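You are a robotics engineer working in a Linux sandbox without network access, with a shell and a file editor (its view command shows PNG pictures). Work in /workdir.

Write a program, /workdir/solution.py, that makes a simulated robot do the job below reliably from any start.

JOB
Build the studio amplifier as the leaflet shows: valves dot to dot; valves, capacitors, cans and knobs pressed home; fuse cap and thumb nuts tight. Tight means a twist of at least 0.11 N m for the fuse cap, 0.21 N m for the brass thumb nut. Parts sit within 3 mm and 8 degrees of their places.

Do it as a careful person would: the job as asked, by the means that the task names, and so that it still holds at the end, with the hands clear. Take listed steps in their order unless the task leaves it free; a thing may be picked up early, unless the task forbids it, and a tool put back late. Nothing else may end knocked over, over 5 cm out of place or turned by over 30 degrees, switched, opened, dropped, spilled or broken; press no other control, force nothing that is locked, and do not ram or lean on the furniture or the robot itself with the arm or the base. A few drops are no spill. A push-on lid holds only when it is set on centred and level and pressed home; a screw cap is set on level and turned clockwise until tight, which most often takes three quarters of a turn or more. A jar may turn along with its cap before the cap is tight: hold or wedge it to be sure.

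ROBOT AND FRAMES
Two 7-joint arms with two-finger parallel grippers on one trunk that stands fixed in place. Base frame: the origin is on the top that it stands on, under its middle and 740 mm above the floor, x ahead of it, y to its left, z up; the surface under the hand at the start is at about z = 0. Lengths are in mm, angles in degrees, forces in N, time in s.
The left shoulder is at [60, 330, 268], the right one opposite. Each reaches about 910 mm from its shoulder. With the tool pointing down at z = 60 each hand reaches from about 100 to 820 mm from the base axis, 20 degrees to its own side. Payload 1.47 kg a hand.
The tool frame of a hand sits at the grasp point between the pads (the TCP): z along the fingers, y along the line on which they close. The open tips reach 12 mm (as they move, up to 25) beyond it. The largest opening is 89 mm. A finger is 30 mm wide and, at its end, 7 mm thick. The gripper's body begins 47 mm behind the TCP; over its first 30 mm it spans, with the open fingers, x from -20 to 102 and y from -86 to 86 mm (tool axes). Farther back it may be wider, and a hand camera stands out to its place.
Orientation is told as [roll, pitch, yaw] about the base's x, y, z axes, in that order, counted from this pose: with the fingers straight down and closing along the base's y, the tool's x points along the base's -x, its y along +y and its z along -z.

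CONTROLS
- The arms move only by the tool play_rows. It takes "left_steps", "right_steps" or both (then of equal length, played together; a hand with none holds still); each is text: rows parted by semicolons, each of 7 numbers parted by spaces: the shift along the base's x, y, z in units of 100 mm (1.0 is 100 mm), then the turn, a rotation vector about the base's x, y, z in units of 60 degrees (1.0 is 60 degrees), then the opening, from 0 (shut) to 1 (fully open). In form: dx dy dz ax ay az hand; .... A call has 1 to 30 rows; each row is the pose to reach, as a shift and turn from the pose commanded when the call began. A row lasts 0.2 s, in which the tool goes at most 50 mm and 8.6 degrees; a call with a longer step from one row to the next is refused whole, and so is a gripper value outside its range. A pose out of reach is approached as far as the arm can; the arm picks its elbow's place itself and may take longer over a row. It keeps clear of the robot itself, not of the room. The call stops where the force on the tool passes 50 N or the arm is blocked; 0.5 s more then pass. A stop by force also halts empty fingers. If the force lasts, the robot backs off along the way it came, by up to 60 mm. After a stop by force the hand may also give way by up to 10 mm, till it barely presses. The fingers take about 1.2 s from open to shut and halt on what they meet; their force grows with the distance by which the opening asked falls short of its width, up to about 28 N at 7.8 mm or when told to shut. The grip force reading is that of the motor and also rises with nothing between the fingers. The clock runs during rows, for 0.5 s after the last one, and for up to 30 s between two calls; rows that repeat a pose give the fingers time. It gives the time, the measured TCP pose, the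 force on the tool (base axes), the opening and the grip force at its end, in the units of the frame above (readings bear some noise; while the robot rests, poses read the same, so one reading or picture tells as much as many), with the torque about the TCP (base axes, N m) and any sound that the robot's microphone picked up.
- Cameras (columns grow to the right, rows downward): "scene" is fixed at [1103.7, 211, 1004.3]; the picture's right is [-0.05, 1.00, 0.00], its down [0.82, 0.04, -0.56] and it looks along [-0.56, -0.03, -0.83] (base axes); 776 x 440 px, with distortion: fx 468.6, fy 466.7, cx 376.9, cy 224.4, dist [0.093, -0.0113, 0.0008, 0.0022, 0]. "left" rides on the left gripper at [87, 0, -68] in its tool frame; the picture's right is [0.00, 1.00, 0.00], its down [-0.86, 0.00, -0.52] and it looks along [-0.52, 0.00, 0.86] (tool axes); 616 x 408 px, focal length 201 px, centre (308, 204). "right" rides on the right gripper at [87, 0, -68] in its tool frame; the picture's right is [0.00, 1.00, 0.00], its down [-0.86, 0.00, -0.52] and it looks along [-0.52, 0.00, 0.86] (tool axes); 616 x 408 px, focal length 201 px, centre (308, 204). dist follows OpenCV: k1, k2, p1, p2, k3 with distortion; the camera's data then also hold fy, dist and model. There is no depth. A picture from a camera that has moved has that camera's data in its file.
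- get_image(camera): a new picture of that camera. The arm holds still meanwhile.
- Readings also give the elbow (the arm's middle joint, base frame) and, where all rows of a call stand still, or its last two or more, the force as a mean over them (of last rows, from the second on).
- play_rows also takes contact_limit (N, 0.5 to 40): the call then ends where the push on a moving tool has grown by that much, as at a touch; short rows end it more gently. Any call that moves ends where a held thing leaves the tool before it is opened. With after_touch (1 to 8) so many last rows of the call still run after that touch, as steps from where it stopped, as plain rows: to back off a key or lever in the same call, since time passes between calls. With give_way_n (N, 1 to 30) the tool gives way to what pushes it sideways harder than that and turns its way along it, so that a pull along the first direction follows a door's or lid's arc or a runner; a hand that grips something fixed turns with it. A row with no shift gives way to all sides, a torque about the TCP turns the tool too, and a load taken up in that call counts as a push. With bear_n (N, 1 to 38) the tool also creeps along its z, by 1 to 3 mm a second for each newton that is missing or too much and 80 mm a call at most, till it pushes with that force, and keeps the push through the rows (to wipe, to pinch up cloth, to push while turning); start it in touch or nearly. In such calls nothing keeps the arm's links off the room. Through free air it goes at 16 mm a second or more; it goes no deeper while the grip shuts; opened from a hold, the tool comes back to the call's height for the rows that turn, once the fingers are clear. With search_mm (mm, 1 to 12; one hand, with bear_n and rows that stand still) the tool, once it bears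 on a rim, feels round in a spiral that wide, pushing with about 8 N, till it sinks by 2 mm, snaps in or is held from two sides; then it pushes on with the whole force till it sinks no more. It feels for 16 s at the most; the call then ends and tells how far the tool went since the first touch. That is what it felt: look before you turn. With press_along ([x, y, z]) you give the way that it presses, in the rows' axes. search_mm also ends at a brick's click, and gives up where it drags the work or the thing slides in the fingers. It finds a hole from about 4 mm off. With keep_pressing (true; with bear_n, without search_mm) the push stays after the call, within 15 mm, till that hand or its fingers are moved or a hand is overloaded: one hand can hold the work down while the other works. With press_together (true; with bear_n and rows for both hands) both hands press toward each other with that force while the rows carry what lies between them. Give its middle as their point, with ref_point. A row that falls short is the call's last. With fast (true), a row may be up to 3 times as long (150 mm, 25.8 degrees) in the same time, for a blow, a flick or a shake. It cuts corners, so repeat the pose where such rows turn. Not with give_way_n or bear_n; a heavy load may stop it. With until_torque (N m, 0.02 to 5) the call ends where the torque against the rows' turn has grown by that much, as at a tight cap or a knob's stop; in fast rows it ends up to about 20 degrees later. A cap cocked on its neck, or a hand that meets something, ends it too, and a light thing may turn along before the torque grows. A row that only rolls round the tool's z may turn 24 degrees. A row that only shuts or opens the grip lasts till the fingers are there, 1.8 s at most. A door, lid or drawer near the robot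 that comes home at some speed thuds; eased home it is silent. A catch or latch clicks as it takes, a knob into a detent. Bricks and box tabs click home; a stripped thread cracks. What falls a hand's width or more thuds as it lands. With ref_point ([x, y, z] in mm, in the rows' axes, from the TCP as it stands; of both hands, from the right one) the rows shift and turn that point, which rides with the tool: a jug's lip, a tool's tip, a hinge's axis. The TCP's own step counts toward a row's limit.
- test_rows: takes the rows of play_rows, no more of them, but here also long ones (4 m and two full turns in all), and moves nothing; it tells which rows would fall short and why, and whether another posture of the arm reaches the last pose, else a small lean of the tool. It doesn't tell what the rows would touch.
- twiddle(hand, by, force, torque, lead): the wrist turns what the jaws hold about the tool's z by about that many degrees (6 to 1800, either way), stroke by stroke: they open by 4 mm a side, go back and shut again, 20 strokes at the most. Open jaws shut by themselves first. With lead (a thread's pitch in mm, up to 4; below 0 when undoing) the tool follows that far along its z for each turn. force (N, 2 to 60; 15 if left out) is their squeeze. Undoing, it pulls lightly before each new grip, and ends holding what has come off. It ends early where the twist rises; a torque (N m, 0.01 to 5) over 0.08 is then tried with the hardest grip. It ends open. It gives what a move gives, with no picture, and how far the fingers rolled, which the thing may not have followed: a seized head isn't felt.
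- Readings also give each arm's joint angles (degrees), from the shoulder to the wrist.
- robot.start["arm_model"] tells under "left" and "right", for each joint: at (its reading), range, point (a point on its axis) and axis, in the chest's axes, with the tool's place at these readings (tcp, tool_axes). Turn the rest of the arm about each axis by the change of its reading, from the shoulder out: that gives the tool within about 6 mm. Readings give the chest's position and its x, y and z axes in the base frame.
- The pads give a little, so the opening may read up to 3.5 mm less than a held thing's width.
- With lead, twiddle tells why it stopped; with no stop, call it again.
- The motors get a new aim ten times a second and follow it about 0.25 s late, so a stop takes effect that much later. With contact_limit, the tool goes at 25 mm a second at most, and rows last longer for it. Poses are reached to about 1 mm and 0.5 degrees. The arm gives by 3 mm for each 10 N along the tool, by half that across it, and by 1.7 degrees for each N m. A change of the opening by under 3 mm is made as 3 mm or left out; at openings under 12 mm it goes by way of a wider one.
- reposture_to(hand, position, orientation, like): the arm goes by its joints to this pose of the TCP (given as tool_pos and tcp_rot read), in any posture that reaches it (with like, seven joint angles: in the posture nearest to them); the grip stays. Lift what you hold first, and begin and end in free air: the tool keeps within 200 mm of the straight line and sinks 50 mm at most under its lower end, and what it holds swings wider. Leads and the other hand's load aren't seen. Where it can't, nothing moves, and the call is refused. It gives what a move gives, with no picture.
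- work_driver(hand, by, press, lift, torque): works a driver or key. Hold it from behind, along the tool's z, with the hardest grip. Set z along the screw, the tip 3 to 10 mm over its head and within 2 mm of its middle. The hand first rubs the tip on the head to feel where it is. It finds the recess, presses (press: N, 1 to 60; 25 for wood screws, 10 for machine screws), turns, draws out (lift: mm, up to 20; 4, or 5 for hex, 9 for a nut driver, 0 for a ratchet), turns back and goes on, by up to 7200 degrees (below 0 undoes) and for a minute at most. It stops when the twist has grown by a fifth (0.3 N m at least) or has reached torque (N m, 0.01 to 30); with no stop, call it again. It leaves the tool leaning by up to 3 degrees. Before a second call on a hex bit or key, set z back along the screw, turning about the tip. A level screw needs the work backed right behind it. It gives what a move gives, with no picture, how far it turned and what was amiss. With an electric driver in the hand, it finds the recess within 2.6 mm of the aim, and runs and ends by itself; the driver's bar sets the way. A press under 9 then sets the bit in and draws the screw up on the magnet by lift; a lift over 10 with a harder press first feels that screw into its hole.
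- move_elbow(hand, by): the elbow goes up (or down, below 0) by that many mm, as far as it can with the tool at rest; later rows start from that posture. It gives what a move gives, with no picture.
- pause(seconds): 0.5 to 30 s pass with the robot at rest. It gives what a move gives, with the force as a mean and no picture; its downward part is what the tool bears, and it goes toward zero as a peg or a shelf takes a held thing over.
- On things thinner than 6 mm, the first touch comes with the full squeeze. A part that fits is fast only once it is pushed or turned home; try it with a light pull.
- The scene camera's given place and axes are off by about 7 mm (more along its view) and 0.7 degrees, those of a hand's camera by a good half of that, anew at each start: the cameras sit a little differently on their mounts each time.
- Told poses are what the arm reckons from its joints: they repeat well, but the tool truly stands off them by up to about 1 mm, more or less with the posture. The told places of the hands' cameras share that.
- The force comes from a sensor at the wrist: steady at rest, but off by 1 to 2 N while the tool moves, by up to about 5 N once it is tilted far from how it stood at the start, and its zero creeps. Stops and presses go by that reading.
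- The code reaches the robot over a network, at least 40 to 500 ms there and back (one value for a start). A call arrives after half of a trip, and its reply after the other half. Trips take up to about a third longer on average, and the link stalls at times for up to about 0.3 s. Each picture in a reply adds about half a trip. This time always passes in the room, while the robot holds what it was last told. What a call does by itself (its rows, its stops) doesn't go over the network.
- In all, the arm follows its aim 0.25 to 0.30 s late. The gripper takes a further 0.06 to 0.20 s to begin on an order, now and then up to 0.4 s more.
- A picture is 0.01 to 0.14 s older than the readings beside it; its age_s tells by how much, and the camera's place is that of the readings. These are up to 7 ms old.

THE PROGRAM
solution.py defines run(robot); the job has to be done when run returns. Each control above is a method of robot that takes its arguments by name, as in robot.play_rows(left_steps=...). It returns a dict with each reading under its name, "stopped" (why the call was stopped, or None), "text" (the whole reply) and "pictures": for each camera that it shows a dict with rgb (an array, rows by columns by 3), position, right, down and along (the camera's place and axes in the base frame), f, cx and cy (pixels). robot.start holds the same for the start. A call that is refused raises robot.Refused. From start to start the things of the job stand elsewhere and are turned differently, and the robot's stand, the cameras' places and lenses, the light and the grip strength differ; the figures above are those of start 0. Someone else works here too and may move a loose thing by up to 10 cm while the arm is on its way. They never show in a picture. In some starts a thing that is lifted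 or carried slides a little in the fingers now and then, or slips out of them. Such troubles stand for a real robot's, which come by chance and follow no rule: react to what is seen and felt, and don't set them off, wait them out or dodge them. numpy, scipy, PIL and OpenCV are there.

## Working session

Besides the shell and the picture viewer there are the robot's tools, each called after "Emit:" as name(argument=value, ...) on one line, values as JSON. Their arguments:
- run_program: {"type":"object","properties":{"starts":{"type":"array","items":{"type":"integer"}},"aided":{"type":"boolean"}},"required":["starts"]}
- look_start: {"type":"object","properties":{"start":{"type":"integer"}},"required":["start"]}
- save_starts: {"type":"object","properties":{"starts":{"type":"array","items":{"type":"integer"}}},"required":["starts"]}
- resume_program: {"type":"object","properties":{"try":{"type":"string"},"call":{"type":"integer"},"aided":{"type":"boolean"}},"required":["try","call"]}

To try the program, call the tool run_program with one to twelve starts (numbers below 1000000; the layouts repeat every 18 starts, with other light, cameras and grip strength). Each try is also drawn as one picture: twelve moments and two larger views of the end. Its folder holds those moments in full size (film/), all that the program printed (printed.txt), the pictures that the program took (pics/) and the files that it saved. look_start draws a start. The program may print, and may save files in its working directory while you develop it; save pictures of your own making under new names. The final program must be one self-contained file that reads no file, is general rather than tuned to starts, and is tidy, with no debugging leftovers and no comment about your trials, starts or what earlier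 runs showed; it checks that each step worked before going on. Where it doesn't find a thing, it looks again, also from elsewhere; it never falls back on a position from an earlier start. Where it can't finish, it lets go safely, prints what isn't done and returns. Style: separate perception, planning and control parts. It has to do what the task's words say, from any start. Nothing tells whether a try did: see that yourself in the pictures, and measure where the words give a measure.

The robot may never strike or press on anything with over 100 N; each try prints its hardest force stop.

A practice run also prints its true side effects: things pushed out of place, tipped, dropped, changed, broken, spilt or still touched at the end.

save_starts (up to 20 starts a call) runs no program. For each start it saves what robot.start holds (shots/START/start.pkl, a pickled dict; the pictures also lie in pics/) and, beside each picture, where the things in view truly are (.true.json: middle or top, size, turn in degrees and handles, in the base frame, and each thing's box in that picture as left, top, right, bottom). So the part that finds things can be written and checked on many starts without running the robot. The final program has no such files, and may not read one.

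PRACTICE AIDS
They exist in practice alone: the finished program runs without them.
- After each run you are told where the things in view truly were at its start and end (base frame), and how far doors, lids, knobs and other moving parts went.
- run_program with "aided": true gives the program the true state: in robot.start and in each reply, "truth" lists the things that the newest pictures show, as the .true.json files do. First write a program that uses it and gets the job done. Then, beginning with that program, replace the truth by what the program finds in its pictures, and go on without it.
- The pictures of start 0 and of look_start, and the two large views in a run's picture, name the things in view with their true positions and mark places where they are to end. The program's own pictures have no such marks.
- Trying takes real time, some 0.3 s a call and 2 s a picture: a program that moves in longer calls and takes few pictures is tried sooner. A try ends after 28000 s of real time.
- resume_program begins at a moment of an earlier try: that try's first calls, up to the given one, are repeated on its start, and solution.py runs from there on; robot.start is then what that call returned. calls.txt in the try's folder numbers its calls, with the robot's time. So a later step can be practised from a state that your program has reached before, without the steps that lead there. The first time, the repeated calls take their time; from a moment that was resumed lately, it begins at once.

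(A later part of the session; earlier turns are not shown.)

```bash
cd /workdir; cat src/60_planning.py src/65_grasps.py
```

```text
# ======================================================================================================================
# Planning: reach and paths
# ======================================================================================================================

def shoulder_gap(tools):
    """How far the hand's camera stays from the shoulders' uprights, beyond what the robot insists on."""
    cameras = tools[:, :2, :3] @ CAMERA_IN_TOOL + tools[:, :2, 3]
    return np.min([norm(cameras - shoulder[:2]) for shoulder in SHOULDERS.values()], axis=0) - 185


class Linkage:
    """An arm's joints, worked out for many postures at once."""

    def __init__(self, model, chest):
        self.zero, self.range = np.array(model["at"]), np.array(model["range"])
        self.points, self.axes = np.array(model["point"]) + chest, unit(model["axis"])
        self.tool = pose_of(np.array(model["tcp"]) + chest, Rotation.from_matrix(np.array(model["tool_axes"]).T).as_matrix())
        self.roll = np.sign(self.axes[6] @ self.tool[:3, 2])

    def forward(self, joints):
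        """Tool poses, and a point on each joint's axis with its direction."""
        chain, points, axes = np.tile(np.eye(4), (len(joints), 1, 1)), [], []
        for point, axis, angles in zip(self.points, self.axes, (joints - self.zero).T):
            points.append(chain[:, :3, :3] @ point + chain[:, :3, 3])
            axes.append(chain[:, :3, :3] @ axis)
            link = np.tile(np.eye(4), (len(joints), 1, 1))
            link[:, :3, :3] = Rotation.from_rotvec(np.radians(angles)[:, None] * axis).as_matrix()
            link[:, :3, 3] = point - link[:, :3, :3] @ point
            chain = chain @ link
        return chain @ self.tool, np.stack(points, axis=1), np.stack(axes, axis=1)

    def solve(self, joints, goals, rounds, elbow_up=False):
        """Postures near the given ones that reach the goals, and by how much (mm) they miss."""
        limits = self.range + (4, -4)
        limits[3] = (36, 177)                           # keeps the elbow from folding or stretching all the way
        for done in range(rounds + 1):
            tools, points, axes = self.forward(joints)
            twist = Rotation.from_matrix(goals[:, :3, :3] @ tools[:, :3, :3].transpose(0, 2, 1)).as_rotvec()
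            error = np.hstack([(goals[:, :3, 3] - tools[:, :3, 3]) / 300, twist])
            if done == rounds or (not elbow_up and np.abs(error).max() < 1e-3):
                break
            slope = np.concatenate([np.cross(axes, tools[:, None, :3, 3] - points) / 300, axes], axis=2)
            if elbow_up:
                slope[:, 2] = 0
            gram = slope.transpose(0, 2, 1) @ slope + 2e-3 * np.eye(6)
            step = (slope @ np.linalg.solve(gram, error[..., None]))[..., 0]
            joints = joints + np.degrees(step) / np.maximum(1, np.abs(step).max(axis=1) / 0.5)[:, None]
            if elbow_up:
                joints[:, 6] = wrap(joints[:, 6])
                limits[6] = (-180, 180)
            joints = np.clip(joints, *limits.T)
        return joints, 300 * norm(error)

    def posture_for(self, goals):
        """The posture with the elbow up for each goal, and whether it reaches the goal with room to spare."""
        goals = np.asarray(goals)
        wrist = goals[:, :3, 3] - 200 * goals[:, :3, 2] - self.points[0]
        joints = np.tile([0.0, -10, 0, 80, 0, 80, 0], (len(goals), 1))
        joints[:, 0] = bearing(wrist.T) * np.sign(self.axes[0, 2])
        local = self.forward(joints)[0][:, :3, :3].transpose(0, 2, 1) @ goals[:, :3, :3]
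        joints[:, 6] = self.roll * np.degrees(np.arctan2(local[:, 1, 0] - local[:, 0, 1], local[:, 0, 0] + local[:, 1, 1]))
        joints, miss = self.solve(joints, goals, 14, elbow_up=True)
        easy = (np.abs(joints[:, 6]) < 165) & (np.abs(joints[:, 4]) < 150) & (joints[:, 5] > 15)
        return joints, (miss < 1) & easy & (shoulder_gap(goals) > 0)

    def forearm_clearance(self, joints, solids):
        points = self.forward(joints)[1]
        along = np.linspace(0, 1, 7)[:, None]
        forearm = points[:, None, 3] * (1 - along) + points[:, None, 5] * along
        return clearance([solid for solid in solids if solid not in COLUMNS], forearm, 80).min(axis=1) - 55


@lru_cache(maxsize=None)
def hand_skin(opening):
    """Points on the fingers and on the rest of the hand, in the tool's frame."""
    fingers = finger_solids(opening)
    return (np.concatenate([solid.skin(7) for solid in fingers[:6]]),
            np.concatenate([solid.skin(11 if solid.half[2] < 30 else 18) for solid in fingers[6:] + HAND_SOLIDS]))


def hand_clearance(tools, opening, solids, load=()):
    """For each tool pose, the room round the hand and round what it holds (solids in the tool's frame)."""
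    tools = np.asarray(tools)
    fingers, body = hand_skin(round(opening))
    points = np.concatenate([body, fingers, *(solid.skin(9) for solid in load)])
    room = clearance(solids, points @ tools[:, :3, :3].transpose(0, 2, 1) + tools[:, None, :3, 3], 30)
    room[:, :len(body)] -= 3
    return room.min(axis=1)


def glide(start, goal, stride, swing, long_way=False, round_about=None):
    """Evenly spaced poses from after the start to the goal, turning about the vertical by the short or the long way,
    along a straight line or an arc round a point."""
    yaw = wrap(heading_of(goal) - heading_of(start))
    if long_way:
        yaw -= np.copysign(360, yaw)
    rest = rotation_vector(start[:3, :3].T @ turn(Z, -yaw) @ goal[:3, :3])
    centre = np.zeros(3) if round_about is None else round_about
    near, far = start[:3, 3] - centre, goal[:3, 3] - centre
    arc = 0 if round_about is None else bearing(far) - bearing(near)
    far = turn(Z, -arc) @ far
    length = np.hypot(norm(far - near), np.radians(arc) * max(norm(near[:2]), norm(far[:2])))
    count = max(1, int(np.ceil(max(length / stride, np.hypot(yaw, norm(rest)) / swing))))
    return [pose_of(centre + turn(Z, share * arc) @ (near + share * (far - near)),
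                    turn(Z, share * yaw) @ start[:3, :3] @ Rotation.from_rotvec(share * rest, degrees=True).as_matrix())
            for share in np.arange(1, count + 1) / count]


def lifted(linkage, tool, height):
    """The pose raised to a height, and drawn toward the shoulder or pushed from it if it is out of reach there."""
    top = shifted(tool, max(0, height - tool[2, 3]) * Z)
    inward = unit((linkage.points[0] - top[:3, 3]) * (1, 1, 0))
    options = [shifted(top, distance * inward) for distance in (0, 20, -30, 45, -60, 80, -100, 120)]
    return options[int(np.argmax(linkage.posture_for(options)[1]))]


def plan_path(linkage, joints, start, goal, opening, solids, load, lowest=0.0):
    """Legs of poses from start to goal that keep clear of the solids and that the arm can follow, or None."""
    def routes():
        if lowest <= min(start[2, 3], goal[2, 3]):
            yield [goal]
        for height in max(start[2, 3], goal[2, 3], lowest) + np.array([0, 50, 110, 190]):
            yield [lifted(linkage, start, height), lifted(linkage, goal, height), goal]

    needed = min(14, hand_clearance([start, goal], opening, solids, load).min() - 1.5)
    for corners in routes():
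        for long_way in (False, True):
            legs = [glide(here, there, 22, 9, long_way and abs(wrap(heading_of(there) - heading_of(here))) > 1,
                          linkage.points[0])
                    for here, there in zip([start] + corners, corners) if not np.allclose(here, there)]
            poses = [pose for leg in legs for pose in leg]
            if not poses:
                return []
            postures = follow(linkage, joints, poses)
            if postures is not None and shoulder_gap(np.array(poses)).min() > min(-15, shoulder_gap(start[None])[0] - 2):
                if (linkage.forearm_clearance(postures, solids).min() > 0
                        and hand_clearance(poses, opening, solids, load).min() >= needed):
                    return legs
                break
    return None


def follow(linkage, joints, poses):
    """The postures that the arm takes along these poses, or None if it falls short."""
    postures = [np.array([joints], float)]
    for pose in poses:
        posture, miss = linkage.solve(postures[-1], pose[None], 4)
        if miss[0] > 8:
            return None
        postures.append(posture)
    return np.concatenate(postures[1:])


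def camera_on(target, distance, heading, elevation, lean=None):
    """The tool pose whose camera looks at the target along this heading, down by this elevation."""
    sight = turn(Z, heading) @ turn(Y, elevation) @ X
    axes = tool_axes(heading, 90 - elevation - CAMERA_TILT if lean is None else lean)
    return pose_of(target - distance * sight - axes @ CAMERA_IN_TOOL, axes)


def first_free(linkage, tools, opening, solids, room=15, load=()):
    """The first of these tool poses that the arm can take with this much room, or None."""
    if len(tools):
        joints, reachable = linkage.posture_for(tools)
        for tool in np.array(tools)[reachable & (linkage.forearm_clearance(joints, solids) > 12)]:
            if hand_clearance([tool], opening, solids, load)[0] >= room:
                return tool
    return None


def fanned(angle, step, count):
    """An angle, followed by its neighbours on either side."""
    return angle + step * np.array(sorted(range(-count, count + 1), key=abs))


def overviews(centre, heading, distance):
    """Poses from which a hand's camera sees the surroundings of a point, the best first."""
    return [camera_on(centre, distance, angle, elevation, lean)
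            for elevation, lean in ((66, 0), (75, 0), (70, -10), (66, 14), (84, -10)) for angle in fanned(heading, 15, 2)]


def close_ups(point, heading, solids):
    """Poses from which a hand's camera sees a point from nearby and aslant, the best first."""
    options = [(abs(angle - heading) / 15 + abs(elevation - 47) / 8 + (distance - 165) / 25 + aside / 25,
                camera_on(point, distance, angle, elevation, 90 - elevation - aside))
               for angle, elevation, distance, aside in product(fanned(heading, 18, 4), (37, 47, 57, 68), (165, 205, 250), (8, 30))]
    tools = np.array([tool for _, tool in sorted(options, key=lambda option: option[0])])
    eyes = tools[:, :3, :3] @ CAMERA_IN_TOOL + tools[:, :3, 3]
    return tools[free_range(solids, point, eyes) > norm(eyes - point)]

# ======================================================================================================================
# Planning: grasps and places
# ======================================================================================================================

SPINS = np.arange(0, 360, 10)
ANY_WAY, EITHER_WAY, ONE_WAY = tuple(SPINS), (0, 180), (0,)
STANDOFF = 85.0


@dataclass
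class Handling:
    """How a kind of part is held and put in. Clear, strands, seat and home are heights of its foot over the bench."""
    hold: float              # the height on the part at which the pads take it
    inset: float             # how far the fingertips reach past that point
    lean: int                # how far the tool may lean while it puts the part in
    turns: tuple             # the ways round in which it fits
    clear: float             # nothing of its socket is higher than this
    strands: float           # where it stops if it misses the socket
    seat: float              # how far the hand takes it down
    home: float              # where it ends
    snaps: bool = False      # whether it has to be pressed home
    torque: float = 0.0      # the twist (N m) to which it is screwed down
    thread: int = 0          # about how far it turns on its way from seat to home


HANDLING = {KNOB: Handling(12, 8, 30, ONE_WAY, 66, 66, 53, 53, snaps=True),
            FUSE: Handling(32, 7, 30, ANY_WAY, 77, 77, 57, 52),
            CAP: Handling(17, 9, 30, ANY_WAY, 90, 77, 73, 68, torque=0.2, thread=1080),
            CAPACITOR: Handling(68, 16, 0, EITHER_WAY, 50, 50, 37, 37, snaps=True),
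            DRIVER: Handling(57, 16, 0, ONE_WAY, 59, 50, 36, 36, snaps=True),
            CAN: Handling(56, 16, 20, EITHER_WAY, 116, 59, 50, 50, snaps=True),
            OUTPUT: Handling(79, 19, 0, ONE_WAY, 50, 50, 36, 36, snaps=True),
            RECTIFIER: Handling(75, 17, 0, ONE_WAY, 50, 50, 36, 36, snaps=True),
            GUARD: Handling(13, 7.5, 20, EITHER_WAY, 170, 164, 153, 150),
            NUT: Handling(11, 6, 20, ANY_WAY, 183, 183, 177.5, 171, torque=0.32, thread=2100)}


@dataclass
class Place:
    """Where a part is to be put, in the frame of a fixture, with heights of its foot as in Handling."""
    fixture: Fixture
    at: tuple
    turns: tuple
    clear: float
    strands: float
    seat: float
    axes: np.ndarray = field(default_factory=lambda: np.eye(3))

    def pose(self, height, angle=0):
        return self.fixture.pose @ pose_of((*self.at, height), turn(Z, angle) @ self.axes)

    def takes(self, height):
        """Whether a part whose foot is at this height has found its way in."""
        return self.seat == self.strands or height < max(self.seat + 2.5, (self.seat + self.strands) / 2)


def socket_for(kind, at, bench):
    handling = HANDLING[kind]
    return Place(bench.chassis, at, handling.turns, handling.clear, handling.strands, handling.seat)


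@dataclass
class Grasp:
    side: str
    grip: np.ndarray         # the tool's pose in the part's frame
    opening: float
    place: Place
    cost: float


def grip_on(kind, spin, pitch=0, retreat=0.0, lower=0.0):
    if kind is KNOB:
        spin = (spin // 45 + 0.5) * 45                               # the pads lie on two of its eight flats
    handling, axes = HANDLING[kind], tool_axes(spin, pitch)
    return pose_of((handling.hold - lower) * Z - (fingertip(kind.width) - handling.inset + retreat) * axes[:, 2], axes)


def backed(tools, distance):
    """Tool poses moved as nearly upward as they can go without the pads touching what lies between them."""
    tools = np.array(tools)
    closing = tools[..., :3, 1]
    tools[..., :3, 3] += distance * unit(Z - closing[..., 2:] * closing)
    return tools


def tightness(linkage, tools, width, slack, solids):
    """How tight it is to come down to each tool pose and move the fingers there; infinite where it can't be done."""
    joints, fine = linkage.posture_for(np.concatenate([tools, backed(tools, STANDOFF)]))
    fine = fine.reshape(2, -1).all(axis=0) & (linkage.forearm_clearance(joints[:len(tools)], solids) > 5)
    room = np.full(len(tools), 10.0)
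    for opening, rise in [(width, 0), *product([width + slack], (0, 9, 35, 65))]:
        if fine.any():
            found = hand_clearance(backed(tools[fine], rise), opening, solids)
            room[fine] = np.minimum(room[fine], found if rise else 10)
            fine[fine] = found >= (2.5 if rise else 1.2)
    return np.where(fine, (10 - room) ** 2 / 6, np.inf)


def turning(starts, ends):
    """A small cost for each turn of the hand from one pose to another."""
    return abs(wrap(bearing(ends[..., :3, 1].T) - bearing(starts[..., :3, 1].T))).T / 120


def picking_costs(part, linkage, solids, pitch, lower, slack):
    """Grips from all sides of a part, as deep as the ground allows, and how hard it is to take it by each."""
    kind, slant = part.kind, np.radians(pitch)
    cost = np.zeros(len(SPINS))
    if kind is GUARD:
        cost[SPINS % 180 != 0] = np.inf
    elif kind.marked_on("side") and part.upright:
        cost = 6 * ramp(abs(wrap(SPINS - 90)), 20, 70) ** 2          # keeps the dot in the camera's sight
    picks = part.pose @ np.array([grip_on(kind, spin, pitch) for spin in SPINS])
    roll = abs(picks[:, 2, 1])
    cost += np.where((picks[:, 2, 2] < -0.3) & (roll < 0.52), 30 * roll, np.inf)
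    usable = np.isfinite(cost)
    for retreat in np.arange(0, HANDLING[kind].inset + 7.5 * abs(np.sin(slant)) - 3.5 * abs(np.cos(slant)), 2.0):
        grips = np.array([grip_on(kind, spin, pitch, retreat, lower) for spin in SPINS])
        total = cost + retreat / 8
        if usable.any():
            total[usable] += tightness(linkage, part.pose @ grips[usable], kind.width, slack, solids)
        if np.isfinite(total).any() or not usable.any():
            break
    return grips, total


def plan_grasp(part, places, pitches, linkages, solids, lowerings=(0,)):
    """The easiest grasp by which the part can be taken and put in one of the places, or None.
    The linkages are given by side, the preferred arm first."""
    ideal, best = 0 if part.axis[2] > 0.5 else 50, None
    choices = [(8 * rank + abs(abs(pitch) - ideal) / 3 + lower / 6 + (14 - slack) / 2, side, pitch, lower, slack)
               for (rank, side), pitch, lower, slack in product(enumerate(linkages), pitches, lowerings, (14, 7))]
    for prior, side, pitch, lower, slack in sorted(choices):
        if not places or best and prior >= best.cost:
            break
        grips, cost = picking_costs(part, linkages[side], solids, pitch, lower, slack)
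        for failed in part.failed:
            cost += [30 * (side == failed.side and pose_gap(grip, failed.grip) < 60) for grip in grips]
        for spot in places:
            if prior + cost.min() + 1 >= (best.cost if best else np.inf):
                break
            seats = spot.pose(spot.seat) @ grips
            ends = (np.arange(len(SPINS))[:, None] + np.array(spot.turns) // 10) % len(SPINS)
            seat_cost = tightness(linkages[side], seats, part.kind.width, 9, solids)[ends]
            total = prior + cost + (seat_cost + turning((part.pose @ grips)[:, None], seats[ends])).min(axis=1)
            if total.min() < (best.cost if best else np.inf):
                best = Grasp(side, grips[total.argmin()], part.kind.width + slack, spot, total.min())
    return best


def room_beside(kind, pose, solids):
    """How much room there would be beside a part that rests at this pose."""
    points = np.concatenate([solid.placed(pose).skin(14) for solid in kind.solids])
    above = [solid for solid in solids if solid.skin(400)[:, 2].max() > points[:, 2].min() + 3]
    return clearance(above, points, 80).min()


def standing_places(part, bench, shoulder):
    """Free places on its tray where a part can be stood upright: holes for a capacitor's two pins, else flat spots."""
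    kind, tray, solids = part.kind, bench.tray_of(part.kind), bench.solids(without=part)
    flats = [at for at in product([0] if kind is GUARD else range(-72, 73, 36), range(-108, 109, 36))
             if all(norm(np.subtract(at, hole)) > 24 for hole in tray.holes)]
    spots, seat = (tray.holes, TRAY_TOP - kind.sunk) if kind is CAPACITOR else (flats, TRAY_TOP)
    places = [Place(tray, at, EITHER_WAY if kind is GUARD else ANY_WAY, TRAY_TOP, TRAY_TOP, seat) for at in spots]

    def awkwardness(spot):
        crowding = max(0, 60 - room_beside(kind, spot.pose(TRAY_TOP), solids))
        return np.inf if crowding > 46 else 4 * crowding + abs(norm(spot.pose(0)[:2, 3] - shoulder[:2]) - 450)

    costs = [awkwardness(spot) for spot in places]
    return [places[i] for i in np.argsort(costs)[:7] if np.isfinite(costs[i])]


def lying_places(part, bench, linkage):
    """Clear places on or between the fixtures where a part can be laid down so that it is easy to stand up."""
    kind, tray, solids = part.kind, bench.trays[VALVE_TRAY], bench.obstacles(without=part)
    corners = np.concatenate([fixture.solids[0].skin(400) for fixture in bench.fixtures])
    hull = cv2.convexHull(unplace(tray.pose, corners)[:, :2].astype(np.float32))
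    places = []
    for x, y, yaw in product(range(-90, 800, 20), range(-200, 200, 20), range(0, 360, 90)):
        ends = np.array([x, y, 0]) + np.outer(np.linspace(0.2, 0.8, 3) * kind.height, spokes(yaw))
        if min(cv2.pointPolygonTest(hull, tuple(end[:2]), True) for end in ends) > 5:
            levels = bench.ground(place(tray.pose, ends))
            if levels.min() == levels.max() < PLATE:
                places.append(Place(tray, (x, y), ONE_WAY, *[levels[0] + kind.radius] * 3, turn(Z, yaw) @ turn(Y, 90)))
    places.sort(key=lambda spot: norm(spot.pose(0)[:3, 3] - part.middle))
    places = [spot for spot in places[:800] if room_beside(kind, spot.pose(spot.seat), solids) > 18]
    grip = grip_on(kind, 0, 50, HANDLING[kind].inset + 16 - kind.radius)
    cost = tightness(linkage, np.array([spot.pose(spot.seat) @ grip for spot in places]).reshape(-1, 4, 4), kind.width, 14, solids)
    return [places[i] for i in np.argsort(cost, kind="stable")[:6] if np.isfinite(cost[i])]


def plan_move(part, socket, bench, linkages):
    """The grasp that takes a part to its socket, or else to a place from which that is easier; None if there is none."""
    solids, side, lean = bench.obstacles(without=part), next(iter(linkages)), HANDLING[part.kind].lean
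    return (part.upright and plan_grasp(part, [socket], range(-lean, lean + 1, 10), linkages, solids)
            or plan_grasp(part, standing_places(part, bench, SHOULDERS[side]), range(-70, 71, 10), linkages, solids)
            or plan_grasp(part, lying_places(part, bench, linkages[side]), range(-135, 136, 15), linkages, solids,
                          np.arange(0, max(1, HANDLING[part.kind].hold - 28), 13)))


def plan_turn(linkage, tool, load, spot, solids):
    """Which way round to put a held part in a place, or None if no way leaves room for the hand."""
    seats = np.array([spot.pose(spot.seat + 2, angle) @ inverse(load.pose) for angle in spot.turns])
    cost = tightness(linkage, seats, load.kind.width, 7, solids) + turning(tool, seats)
    return spot.turns[int(cost.argmin())] if np.isfinite(cost.min()) else None


def turning_room(linkage, joints, tool, centre, way, opening, solids):
    """How far a hand can turn about the vertical through a point: anticlockwise for way 1, clockwise for -1."""
    angles = way * np.arange(10, 301, 10)
    tools = np.array([swung(tool, turn(Z, angle), centre) for angle in angles])
    rolled = -linkage.roll * way * joints[6] + abs(angles)
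    free = linkage.posture_for(tools)[1] & (rolled < 155) & (hand_clearance(backed(tools, 4), opening, solids) > 4)
    return 10 * int(np.argmin(np.append(free, False)))


def nearest_side(point):
    return min(SHOULDERS, key=lambda side: norm(SHOULDERS[side] - point))


def rest_pose(side):
    outward = np.sign(SHOULDERS[side][1])
    return pose_of((470, outward * 620, 420), tool_axes(-outward * 30))


def showing_poses(side):
    """Poses high over the bench in which a hand points what it holds toward the other arm's side."""
    toward = -90 * np.sign(SHOULDERS[side][1])
    return [pose_of((x, -toward * 0.7, 450), tool_axes(toward * share, 55)) for x, share in product((470, 540, 400), (1, 0.8))]


def facing_poses(part):
    """Poses from which a hand's camera sees the foot of a part that the other hand shows."""
    return [camera_on(place(part.pose, 8 * Z), distance, angle, elevation, 90 - elevation - 12)
            for distance, elevation, angle in product((135, 160), (0, 10), fanned(bearing(part.axis), 12, 1))]
```

```bash
cd /workdir; cat src/70_control.py src/75_scout.py
```

```text
# ======================================================================================================================
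# Control: the hands
# ======================================================================================================================

TRAVEL_HEIGHT, RESTING_HEIGHT = 230.0, 400.0
SIDE_GIVE = 0.2              # mm by which a hand is steered for each newton that pushes it sideways
SPLAY = 0.19                 # mm by which a hand moves away from its shoulder for each newton that it bears


class Setback(Exception):
    """A step did not go as planned; looking again and retrying may mend it."""


class Impasse(Setback):
    """A step did not go as planned, and retrying would only do harm."""


class Hand:
    """One arm with its gripper and camera. Rows are reckoned from the pose that was last measured."""

    def __init__(self, robot, side):
        self.robot, self.side = robot, side
        self.linkage = Linkage(robot.start["arm_model"][side], np.array(robot.start["chest position"]))
        self.mount = Mount()
        self.reading = robot.start
        self.order = min(1.0, self.opening / FULL_OPENING)
        self.load = None         # the part in the fingers, in the tool's frame
        self.taken = None        # the load as it was taken, or as it came to rest after it slid
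        self.snapped = False     # whether the load has been heard to snap home

    def value(self, name):
        return np.array(self.reading[f"{self.side}_{name}"], float)

    @property
    def pose(self):
        axes = Rotation.from_euler("xyz", self.value("tcp_rot"), degrees=True).as_matrix() @ FINGERS_DOWN
        return pose_of(self.value("tool_pos"), axes)

    @property
    def joints(self):
        return self.value("joint angles")

    @property
    def opening(self):
        return float(self.value("width"))

    @property
    def held(self):
        return replace(self.load, pose=self.pose @ self.load.pose)

    @property
    def foot_height(self):
        return self.held.pose[2, 3]

    @property
    def cargo(self):
        return self.load.solids if self.load else []

    @property
    def solids(self):
        """The room that the arm takes up."""
        points = self.linkage.forward(self.joints[None])[1][0]
        links = [Solid.rod(points[1], points[3], 60), Solid.rod(points[3], points[5], 55)]
        return links + [solid.placed(self.pose) for solid in HAND_SOLIDS + finger_solids(self.opening) + self.cargo]

    @property
    def resting(self):
        return self.off(rest_pose(self.side)) < 20

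    def holds(self, kind):
        return 0.6 * kind.width < self.opening < kind.width + 3.5

    def off(self, goal):
        return pose_gap(self.pose, goal)

    def call(self, control, **arguments):
        try:
            reply = getattr(self.robot, control)(**arguments)
        except self.robot.Refused as refusal:
            raise Setback(f"the robot refused a move: {refusal}") from None
        self.reading = {**self.reading, **reply}
        return reply

    def play(self, poses, opening=None, **options):
        """Plays the poses as rows, in as many calls as it takes; returns the last reply."""
        if opening is not None:
            self.order = float(np.clip(opening / FULL_OPENING, 0, 1))
        origin, poses = self.pose, list(poses)
        while True:
            rows = []
            for pose in poses[:30]:
                twist = rotation_vector(pose[:3, :3] @ origin[:3, :3].T)
                if norm(twist) > 152:
                    break
                rows.append([*(pose[:3, 3] - origin[:3, 3]) / 100, *twist / 60, self.order])
            text = ";".join(" ".join(f"{number:.5f}" for number in row) for row in rows)
            reply = self.call("play_rows", **{f"{self.side}_steps": text}, **options)
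            self.snapped |= "heard: snap" in reply["text"]
            if self.load and "left the tool" in reply["text"]:
                self.grip(0)
            if self.load and not self.holds(self.load.kind):
                raise Setback(f"the {self.load.kind.name} slipped out of the fingers")
            origin, poses = poses[len(rows) - 1], poses[len(rows):]
            if reply["stopped"] or not poses:
                return reply

    def line(self, goal, stride=30):
        if self.play(glide(self.pose, goal, stride, 8))["stopped"]:
            raise Setback("the hand was stopped on its way")

    def settle(self, goal, within=0.3):
        for _ in range(2):
            if self.off(goal) > within:
                self.line(goal)

    def touch(self, goal, force, stride=3):
        """Moves toward a pose till something pushes back with this force; tells whether something did."""
        return bool(self.play(glide(self.pose, goal, stride, 8), contact_limit=force)["stopped"])

    def search(self, force, reach):
        """Bears down and feels round for a way in; tells whether there was one."""
        return bool(self.play([self.pose] * 3, bear_n=force, press_along=[0, 0, -1], search_mm=reach)["stopped"])

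    def nestle(self, force):
        """Bears down, giving way to whatever guides the load."""
        self.play([self.pose] * 8, bear_n=force, press_along=[0, 0, -1], give_way_n=2)

    def push(self, force, axes):
        """Bears straight down with this force, steering so that the arm's own give puts no side load on the work."""
        felt, outward = self.value("contact_force"), unit((self.pose[:3, 3] - SHOULDERS[self.side]) * (1, 1, 0))
        aside = SIDE_GIVE * felt * (1, 1, 0) - SPLAY * (force - felt[2]) * outward
        self.play([pose_of(self.pose[:3, 3] + aside, axes)] * 4, bear_n=force, press_along=[0, 0, -1])

    def roll(self, centre, angle, step=20, **options):
        """Turns about the vertical through a point; tells whether something stopped it."""
        tool = self.pose
        if angle_between(tool[:3, 2], -Z) > 1.5 or norm((tool[:3, 3] - centre)[:2]) > 4:
            step = min(step, 8)
        angles = np.linspace(0, angle, int(np.ceil(abs(angle) / step)) + 1)[1:]
        return len(angles) > 0 and bool(self.play([swung(tool, turn(Z, a), centre) for a in angles], **options)["stopped"])

    def withdraw(self, distance=STANDOFF):
        self.line(backed(self.pose, distance), 20)

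    def grip(self, opening):
        self.play([self.pose], opening)

    def take(self, load):
        """Shuts the fingers on a part, given in the tool's frame; tells whether they have it."""
        self.grip(0)
        if self.holds(load.kind):
            self.load, self.taken, self.snapped = load, load.pose, False
        return self.load is not None

    def release(self, slack=9):
        self.load = None
        self.grip(self.opening + slack)

    def sweep(self, legs, opening=None):
        """Runs quickly through the legs of a planned path, resting at its corners."""
        rows = [pose for leg in legs for pose in [*leg[1:-1:2], leg[-1], leg[-1]]]
        if rows and self.play(rows, opening, fast=True)["stopped"]:
            raise Setback("the hand was stopped on its way")

    def reposture(self, goal):
        """Goes to a pose in free air in the posture with the elbow up; tells whether the arm found a way."""
        orientation = Rotation.from_matrix(goal[:3, :3] @ FINGERS_DOWN).as_euler("xyz", degrees=True)
        try:
            self.call("reposture_to", hand=self.side, position=goal[:3, 3].tolist(), orientation=orientation.tolist(),
                      like=self.linkage.posture_for([goal])[0][0].tolist())
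        except Setback:
            return False
        return True

    def path_to(self, goal, solids, opening=None, lowest=0.0):
        width = max(self.opening, opening or 0)
        return plan_path(self.linkage, self.joints, self.pose, goal, width, solids, self.cargo, lowest)

    def unwind(self, goal, solids):
        """Goes up, and by its joints to a pose high over a goal."""
        top, high = (lifted(self.linkage, pose, RESTING_HEIGHT) for pose in (self.pose, goal))
        legs = self.path_to(top, solids)
        if legs is None:
            self.touch(top, 8, stride=5)
        else:
            self.sweep(legs)
        if self.pose[2, 3] > RESTING_HEIGHT - 80 and not self.reposture(high) and self.reposture(rest_pose(self.side)):
            self.reposture(high)

    def travel(self, goal, solids, opening, lowest):
        """Goes round or over the solids to a pose in free air, changing the arm's posture on the way if need be."""
        for again in (False, True):
            legs = self.path_to(goal, solids, opening, lowest)
            if again or legs is None or abs(self.joints[2]) > 35:
                self.unwind(goal, solids)
                legs = self.path_to(goal, solids, opening, lowest)
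            if legs is None:
                raise Setback("there is no clear way for the hand")
            self.sweep(legs, opening)
            if self.off(goal) < 8 and (again or abs(self.joints[2]) < 65):
                return
        raise Setback("the arm falls short")

    def view(self, picture=None):
        picture = picture or self.call("get_image", camera=self.side)["pictures"][self.side]
        blind = [solid.placed(self.pose) for solid in finger_solids(self.opening) + HAND_SOLIDS[:2]]
        return View(picture, self.mount, blind)


class Arms:
    """The two hands, kept clear of the things on the bench and of each other."""

    def __init__(self, robot, bench):
        self.hands, self.bench = {side: Hand(robot, side) for side in SHOULDERS}, bench

    def other(self, hand):
        return next(other for other in self.hands.values() if other is not hand)

    def obstacles(self, hand):
        return self.bench.obstacles() + self.other(hand).solids

    def use(self, side):
        """A hand, once the other one is out of its way."""
        self.park(self.other(self.hands[side]))
        return self.hands[side]

    def park(self, hand):
        if not hand.resting:
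            hand.travel(rest_pose(hand.side), self.obstacles(hand), None, RESTING_HEIGHT)

    def go(self, hand, goal, opening=None):
        """Takes a hand to a pose: straight there if that is nearly above or below it, else high over the bench."""
        hop = pose_gap(shifted(hand.pose, (goal[2, 3] - hand.pose[2, 3]) * Z), goal) < 25
        hand.travel(goal, self.obstacles(hand), opening, RESTING_HEIGHT if hand.resting else 0 if hop else TRAVEL_HEIGHT)

    def look(self, hand, tools, floor=0.0):
        """A view from the first of these poses that the hand can get to above this floor, or None."""
        solids = [*self.obstacles(hand), Solid.box((-200, -900, -50), (1200, 900, floor))]
        opening = hand.opening if hand.load else FULL_OPENING
        tool = first_free(hand.linkage, tools, opening, solids, load=hand.cargo)
        if tool is None:
            return None
        try:
            self.go(hand, tool, None if hand.load else opening)
        except Setback:
            if hand.load:
                raise
            return None
        return hand.view()


# ======================================================================================================================
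# Control: looking
# ======================================================================================================================

TALLEST_LOOSE = 140.0


class Scout:
    """Takes the hands' cameras to where there is something to see, and keeps the bench up to date."""

    def __init__(self, arms, bench):
        self.arms, self.bench = arms, bench

    def look_round(self, hand, centre, distance, spread=0 * X):
        """Views of a place from all round."""
        away = bearing(centre - SHOULDERS[hand.side])
        shots = [(40, 0, 0), (110, 1, 40), (180, 0, -20), (250, -1, 40), (320, 0, 0)]
        views = [self.arms.look(hand, overviews(centre + aside * spread, away + heading, distance + further), TALLEST_LOOSE)
                 for heading, aside, further in shots]
        return [view for view in views if view]

    def survey(self, pictures):
        """Finds the chassis, the trays and the parts, and learns how the hands' cameras sit."""
        bench, scene = self.bench, View(pictures["scene"], Mount())
        guess = spot_chassis([scene, *(hand.view(pictures[side]) for side, hand in self.arms.hands.items())])
        sides = ["right", "left"]
        for side in sides * 2:
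            hand = self.arms.use(side)
            views = self.locate_chassis(hand, guess, calibrate=True)
            guess = bench.chassis.pose
            hand.mount.white, scene.mount.white = white_of(bench.chassis, views), white_of(bench.chassis, [scene])
            for model, poses in spot_trays([*views, scene], bench.solids()).items():
                if model not in bench.trays and nearest_side(poses[0][:3, 3]) == side:
                    self.survey_tray(hand, model, poses, views)
            if len(bench.trays) == len(STOCK) and side == sides[-1]:
                return
        raise Setback("the trays are not to be seen")

    def locate_chassis(self, hand, guess, calibrate=False):
        """Finds the chassis near a guess, or else anywhere ahead; returns the views that show it."""
        for ahead in ((450, 0), (450, 250), (450, -250), (650, 0)):
            pose = pose_of((*ahead, 0)) if guess is None else guess
            views = self.look_round(hand, place(pose, PLATE * Z), 300, 50 * pose[:3, 0])
            if guess is not None and len(views) > 2:
                error = hand.mount.error
                fit = fit_fixture(CHASSIS.at(guess), views, [], 10, calibrate)
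                if fit.support > 0.45:
                    self.bench.chassis = self.bench.chassis or CHASSIS.at(fit.pose)
                    self.bench.chassis.pose = fit.pose
                    return views
                hand.mount.error = error
            guess = spot_chassis(views)
        raise Setback("the chassis is not to be seen")

    def survey_tray(self, hand, model, guesses, views):
        bench = self.bench
        views = views + self.look_round(hand, place(guesses[0], TRAY_TOP * Z), 330)
        bench.trays[model] = fit_tray(model, guesses, views, bench.solids())

        def beside_chassis(points):
            level = bench.ground(points)
            return np.where(level < PLATE, level, -100)

        for part in find_parts(STOCK[model], views, bench.solids(), bench.trays[model].pose[:3, 3], 300, beside_chassis):
            bench.add(part)

    def take_stock(self, near=()):
        """Makes sure of the doubtful parts, and looks for the missing ones: at the given places, then further out."""
        bench = self.bench
        for part in [part for part in bench.loose if not part.examined and (part.score < 0.22 or not part.upright)]:
            self.examine(part)
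        middles = [bench.tray_of(kind).pose[:3, 3] for kind in bench.missing[:1]] + [bench.chassis.pose[:3, 3]]
        for centre in [*near, *middles, *(middle + 220 * out for middle in middles for out in spokes([0, 90, 180, 270]))]:
            if not bench.missing:
                return
            centre = centre * (1, 1, 0)
            views = self.look_round(self.arms.use(nearest_side(centre)), centre + TRAY_TOP * Z, 300)
            for part in find_parts(3 * bench.missing, views, bench.solids(), centre, 220, bench.ground) if views else []:
                if part.kind in bench.missing:
                    bench.add(part)
                    self.examine(part)

    def examine(self, part):
        """Looks at a loose part closely from three sides, and strikes it off if it is not there."""
        kind, solids = part.kind, self.bench.solids(without=part)
        point = place(part.pose, (30 if kind.marked_on("side") and part.upright else kind.height / 2) * Z)
        views = []
        for side in sorted(SHOULDERS, key=lambda side: side != nearest_side(self.bench.tray_of(kind).pose[:3, 3])):
            if len(views) < 2 and 200 < norm((SHOULDERS[side] - point)[:2]) < 950:
                hand, away = self.arms.use(side), bearing(point - SHOULDERS[side])
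                shots = (self.arms.look(hand, close_ups(point, away + heading, solids), TALLEST_LOOSE) for heading in (-115, 0, 115))
                views += [view for view in shots if view]
        seen = fit_part(part, views, solids, 3) if views else part
        if seen.score < kind.shows:
            self.bench.loose.remove(part)
            return False
        part.pose, part.score, part.examined = seen.pose, seen.score, True
        if views and part.upright and kind.marked_on("side", "top"):
            part.pose = spun(part.pose, read_mark(part, views, solids) or 0)
        return True

    def confirm(self, part, view):
        """Brings a loose part up to date from a view; False if the view does not show it there."""
        kind, solids = part.kind, self.bench.solids(without=part)
        seen = fit_part(part, [view], solids, 2.5 if part.upright else 1)
        if seen.score < kind.shows * (0.6 if part.examined else 1):
            return False
        if part.upright and kind.marked_on("side", "top"):
            angle = read_mark(seen, [view], solids, 40 if kind.marked_on("side") else 180)
            if angle is None and not part.examined:
                return False
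            seen.pose = spun(seen.pose, angle or 0)
        part.pose = seen.pose
        return True

    def check_load(self, hand, view):
        """Brings the held part up to date from a view of its own hand."""
        kind, solids = hand.load.kind, self.bench.solids()
        pads = place(hand.pose, (fingertip(hand.opening) - 8) * Z)
        seen, slid = fit_held(Part(kind, hand.pose @ hand.taken), hand.pose, pads, view, solids)
        if seen.score < 0.6 * kind.shows:
            return False
        if slid:
            hand.taken = inverse(hand.pose) @ seen.pose
        angle = read_mark(seen, [view], solids, 25) if kind.marked_on("side", "top") else None
        if angle is not None:
            seen.pose = spun(seen.pose, angle if abs(angle) > 4 or kind is KNOB else angle / 2)
        hand.load.pose = inverse(hand.pose) @ seen.pose
        return True

    def read_pointer(self, hand, knob):
        """By how much a knob between a hand's open fingers is turned from the pose given for it."""
        view, solids = hand.view(), self.bench.solids()
        return read_mark(fit_part(knob, [view], solids, 2), [view], solids, 60) or 0

    def line_up(self, hand, fixture, doubt):
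        """Sees the held part and the fixture below it in one picture; False if the fixture is not where it was."""
        view = hand.view()
        self.check_load(hand, view)
        fit = fit_fixture(fixture, [view], self.bench.solids() + hand.held.solids, doubt)
        if fit.support > 0.35:
            fixture.pose = fit.pose
        return fit.support > 0.35

    def read_pins(self, hand):
        """Shows the foot of the held part to the other hand's camera, to learn how its pins stand."""
        arms, other = self.arms, self.arms.other(hand)
        pose = first_free(hand.linkage, showing_poses(hand.side), hand.opening, arms.obstacles(hand), load=hand.cargo)
        if pose is None:
            raise Setback("there is no room to show the pins")
        arms.go(hand, pose)
        view = arms.look(other, facing_poses(hand.held))
        arms.park(other)
        angle = read_mark(hand.held, [view], [], 90) if view else None
        if angle is not None:
            hand.load.pose, hand.taken = spun(hand.load.pose, angle), spun(hand.taken, angle)
```

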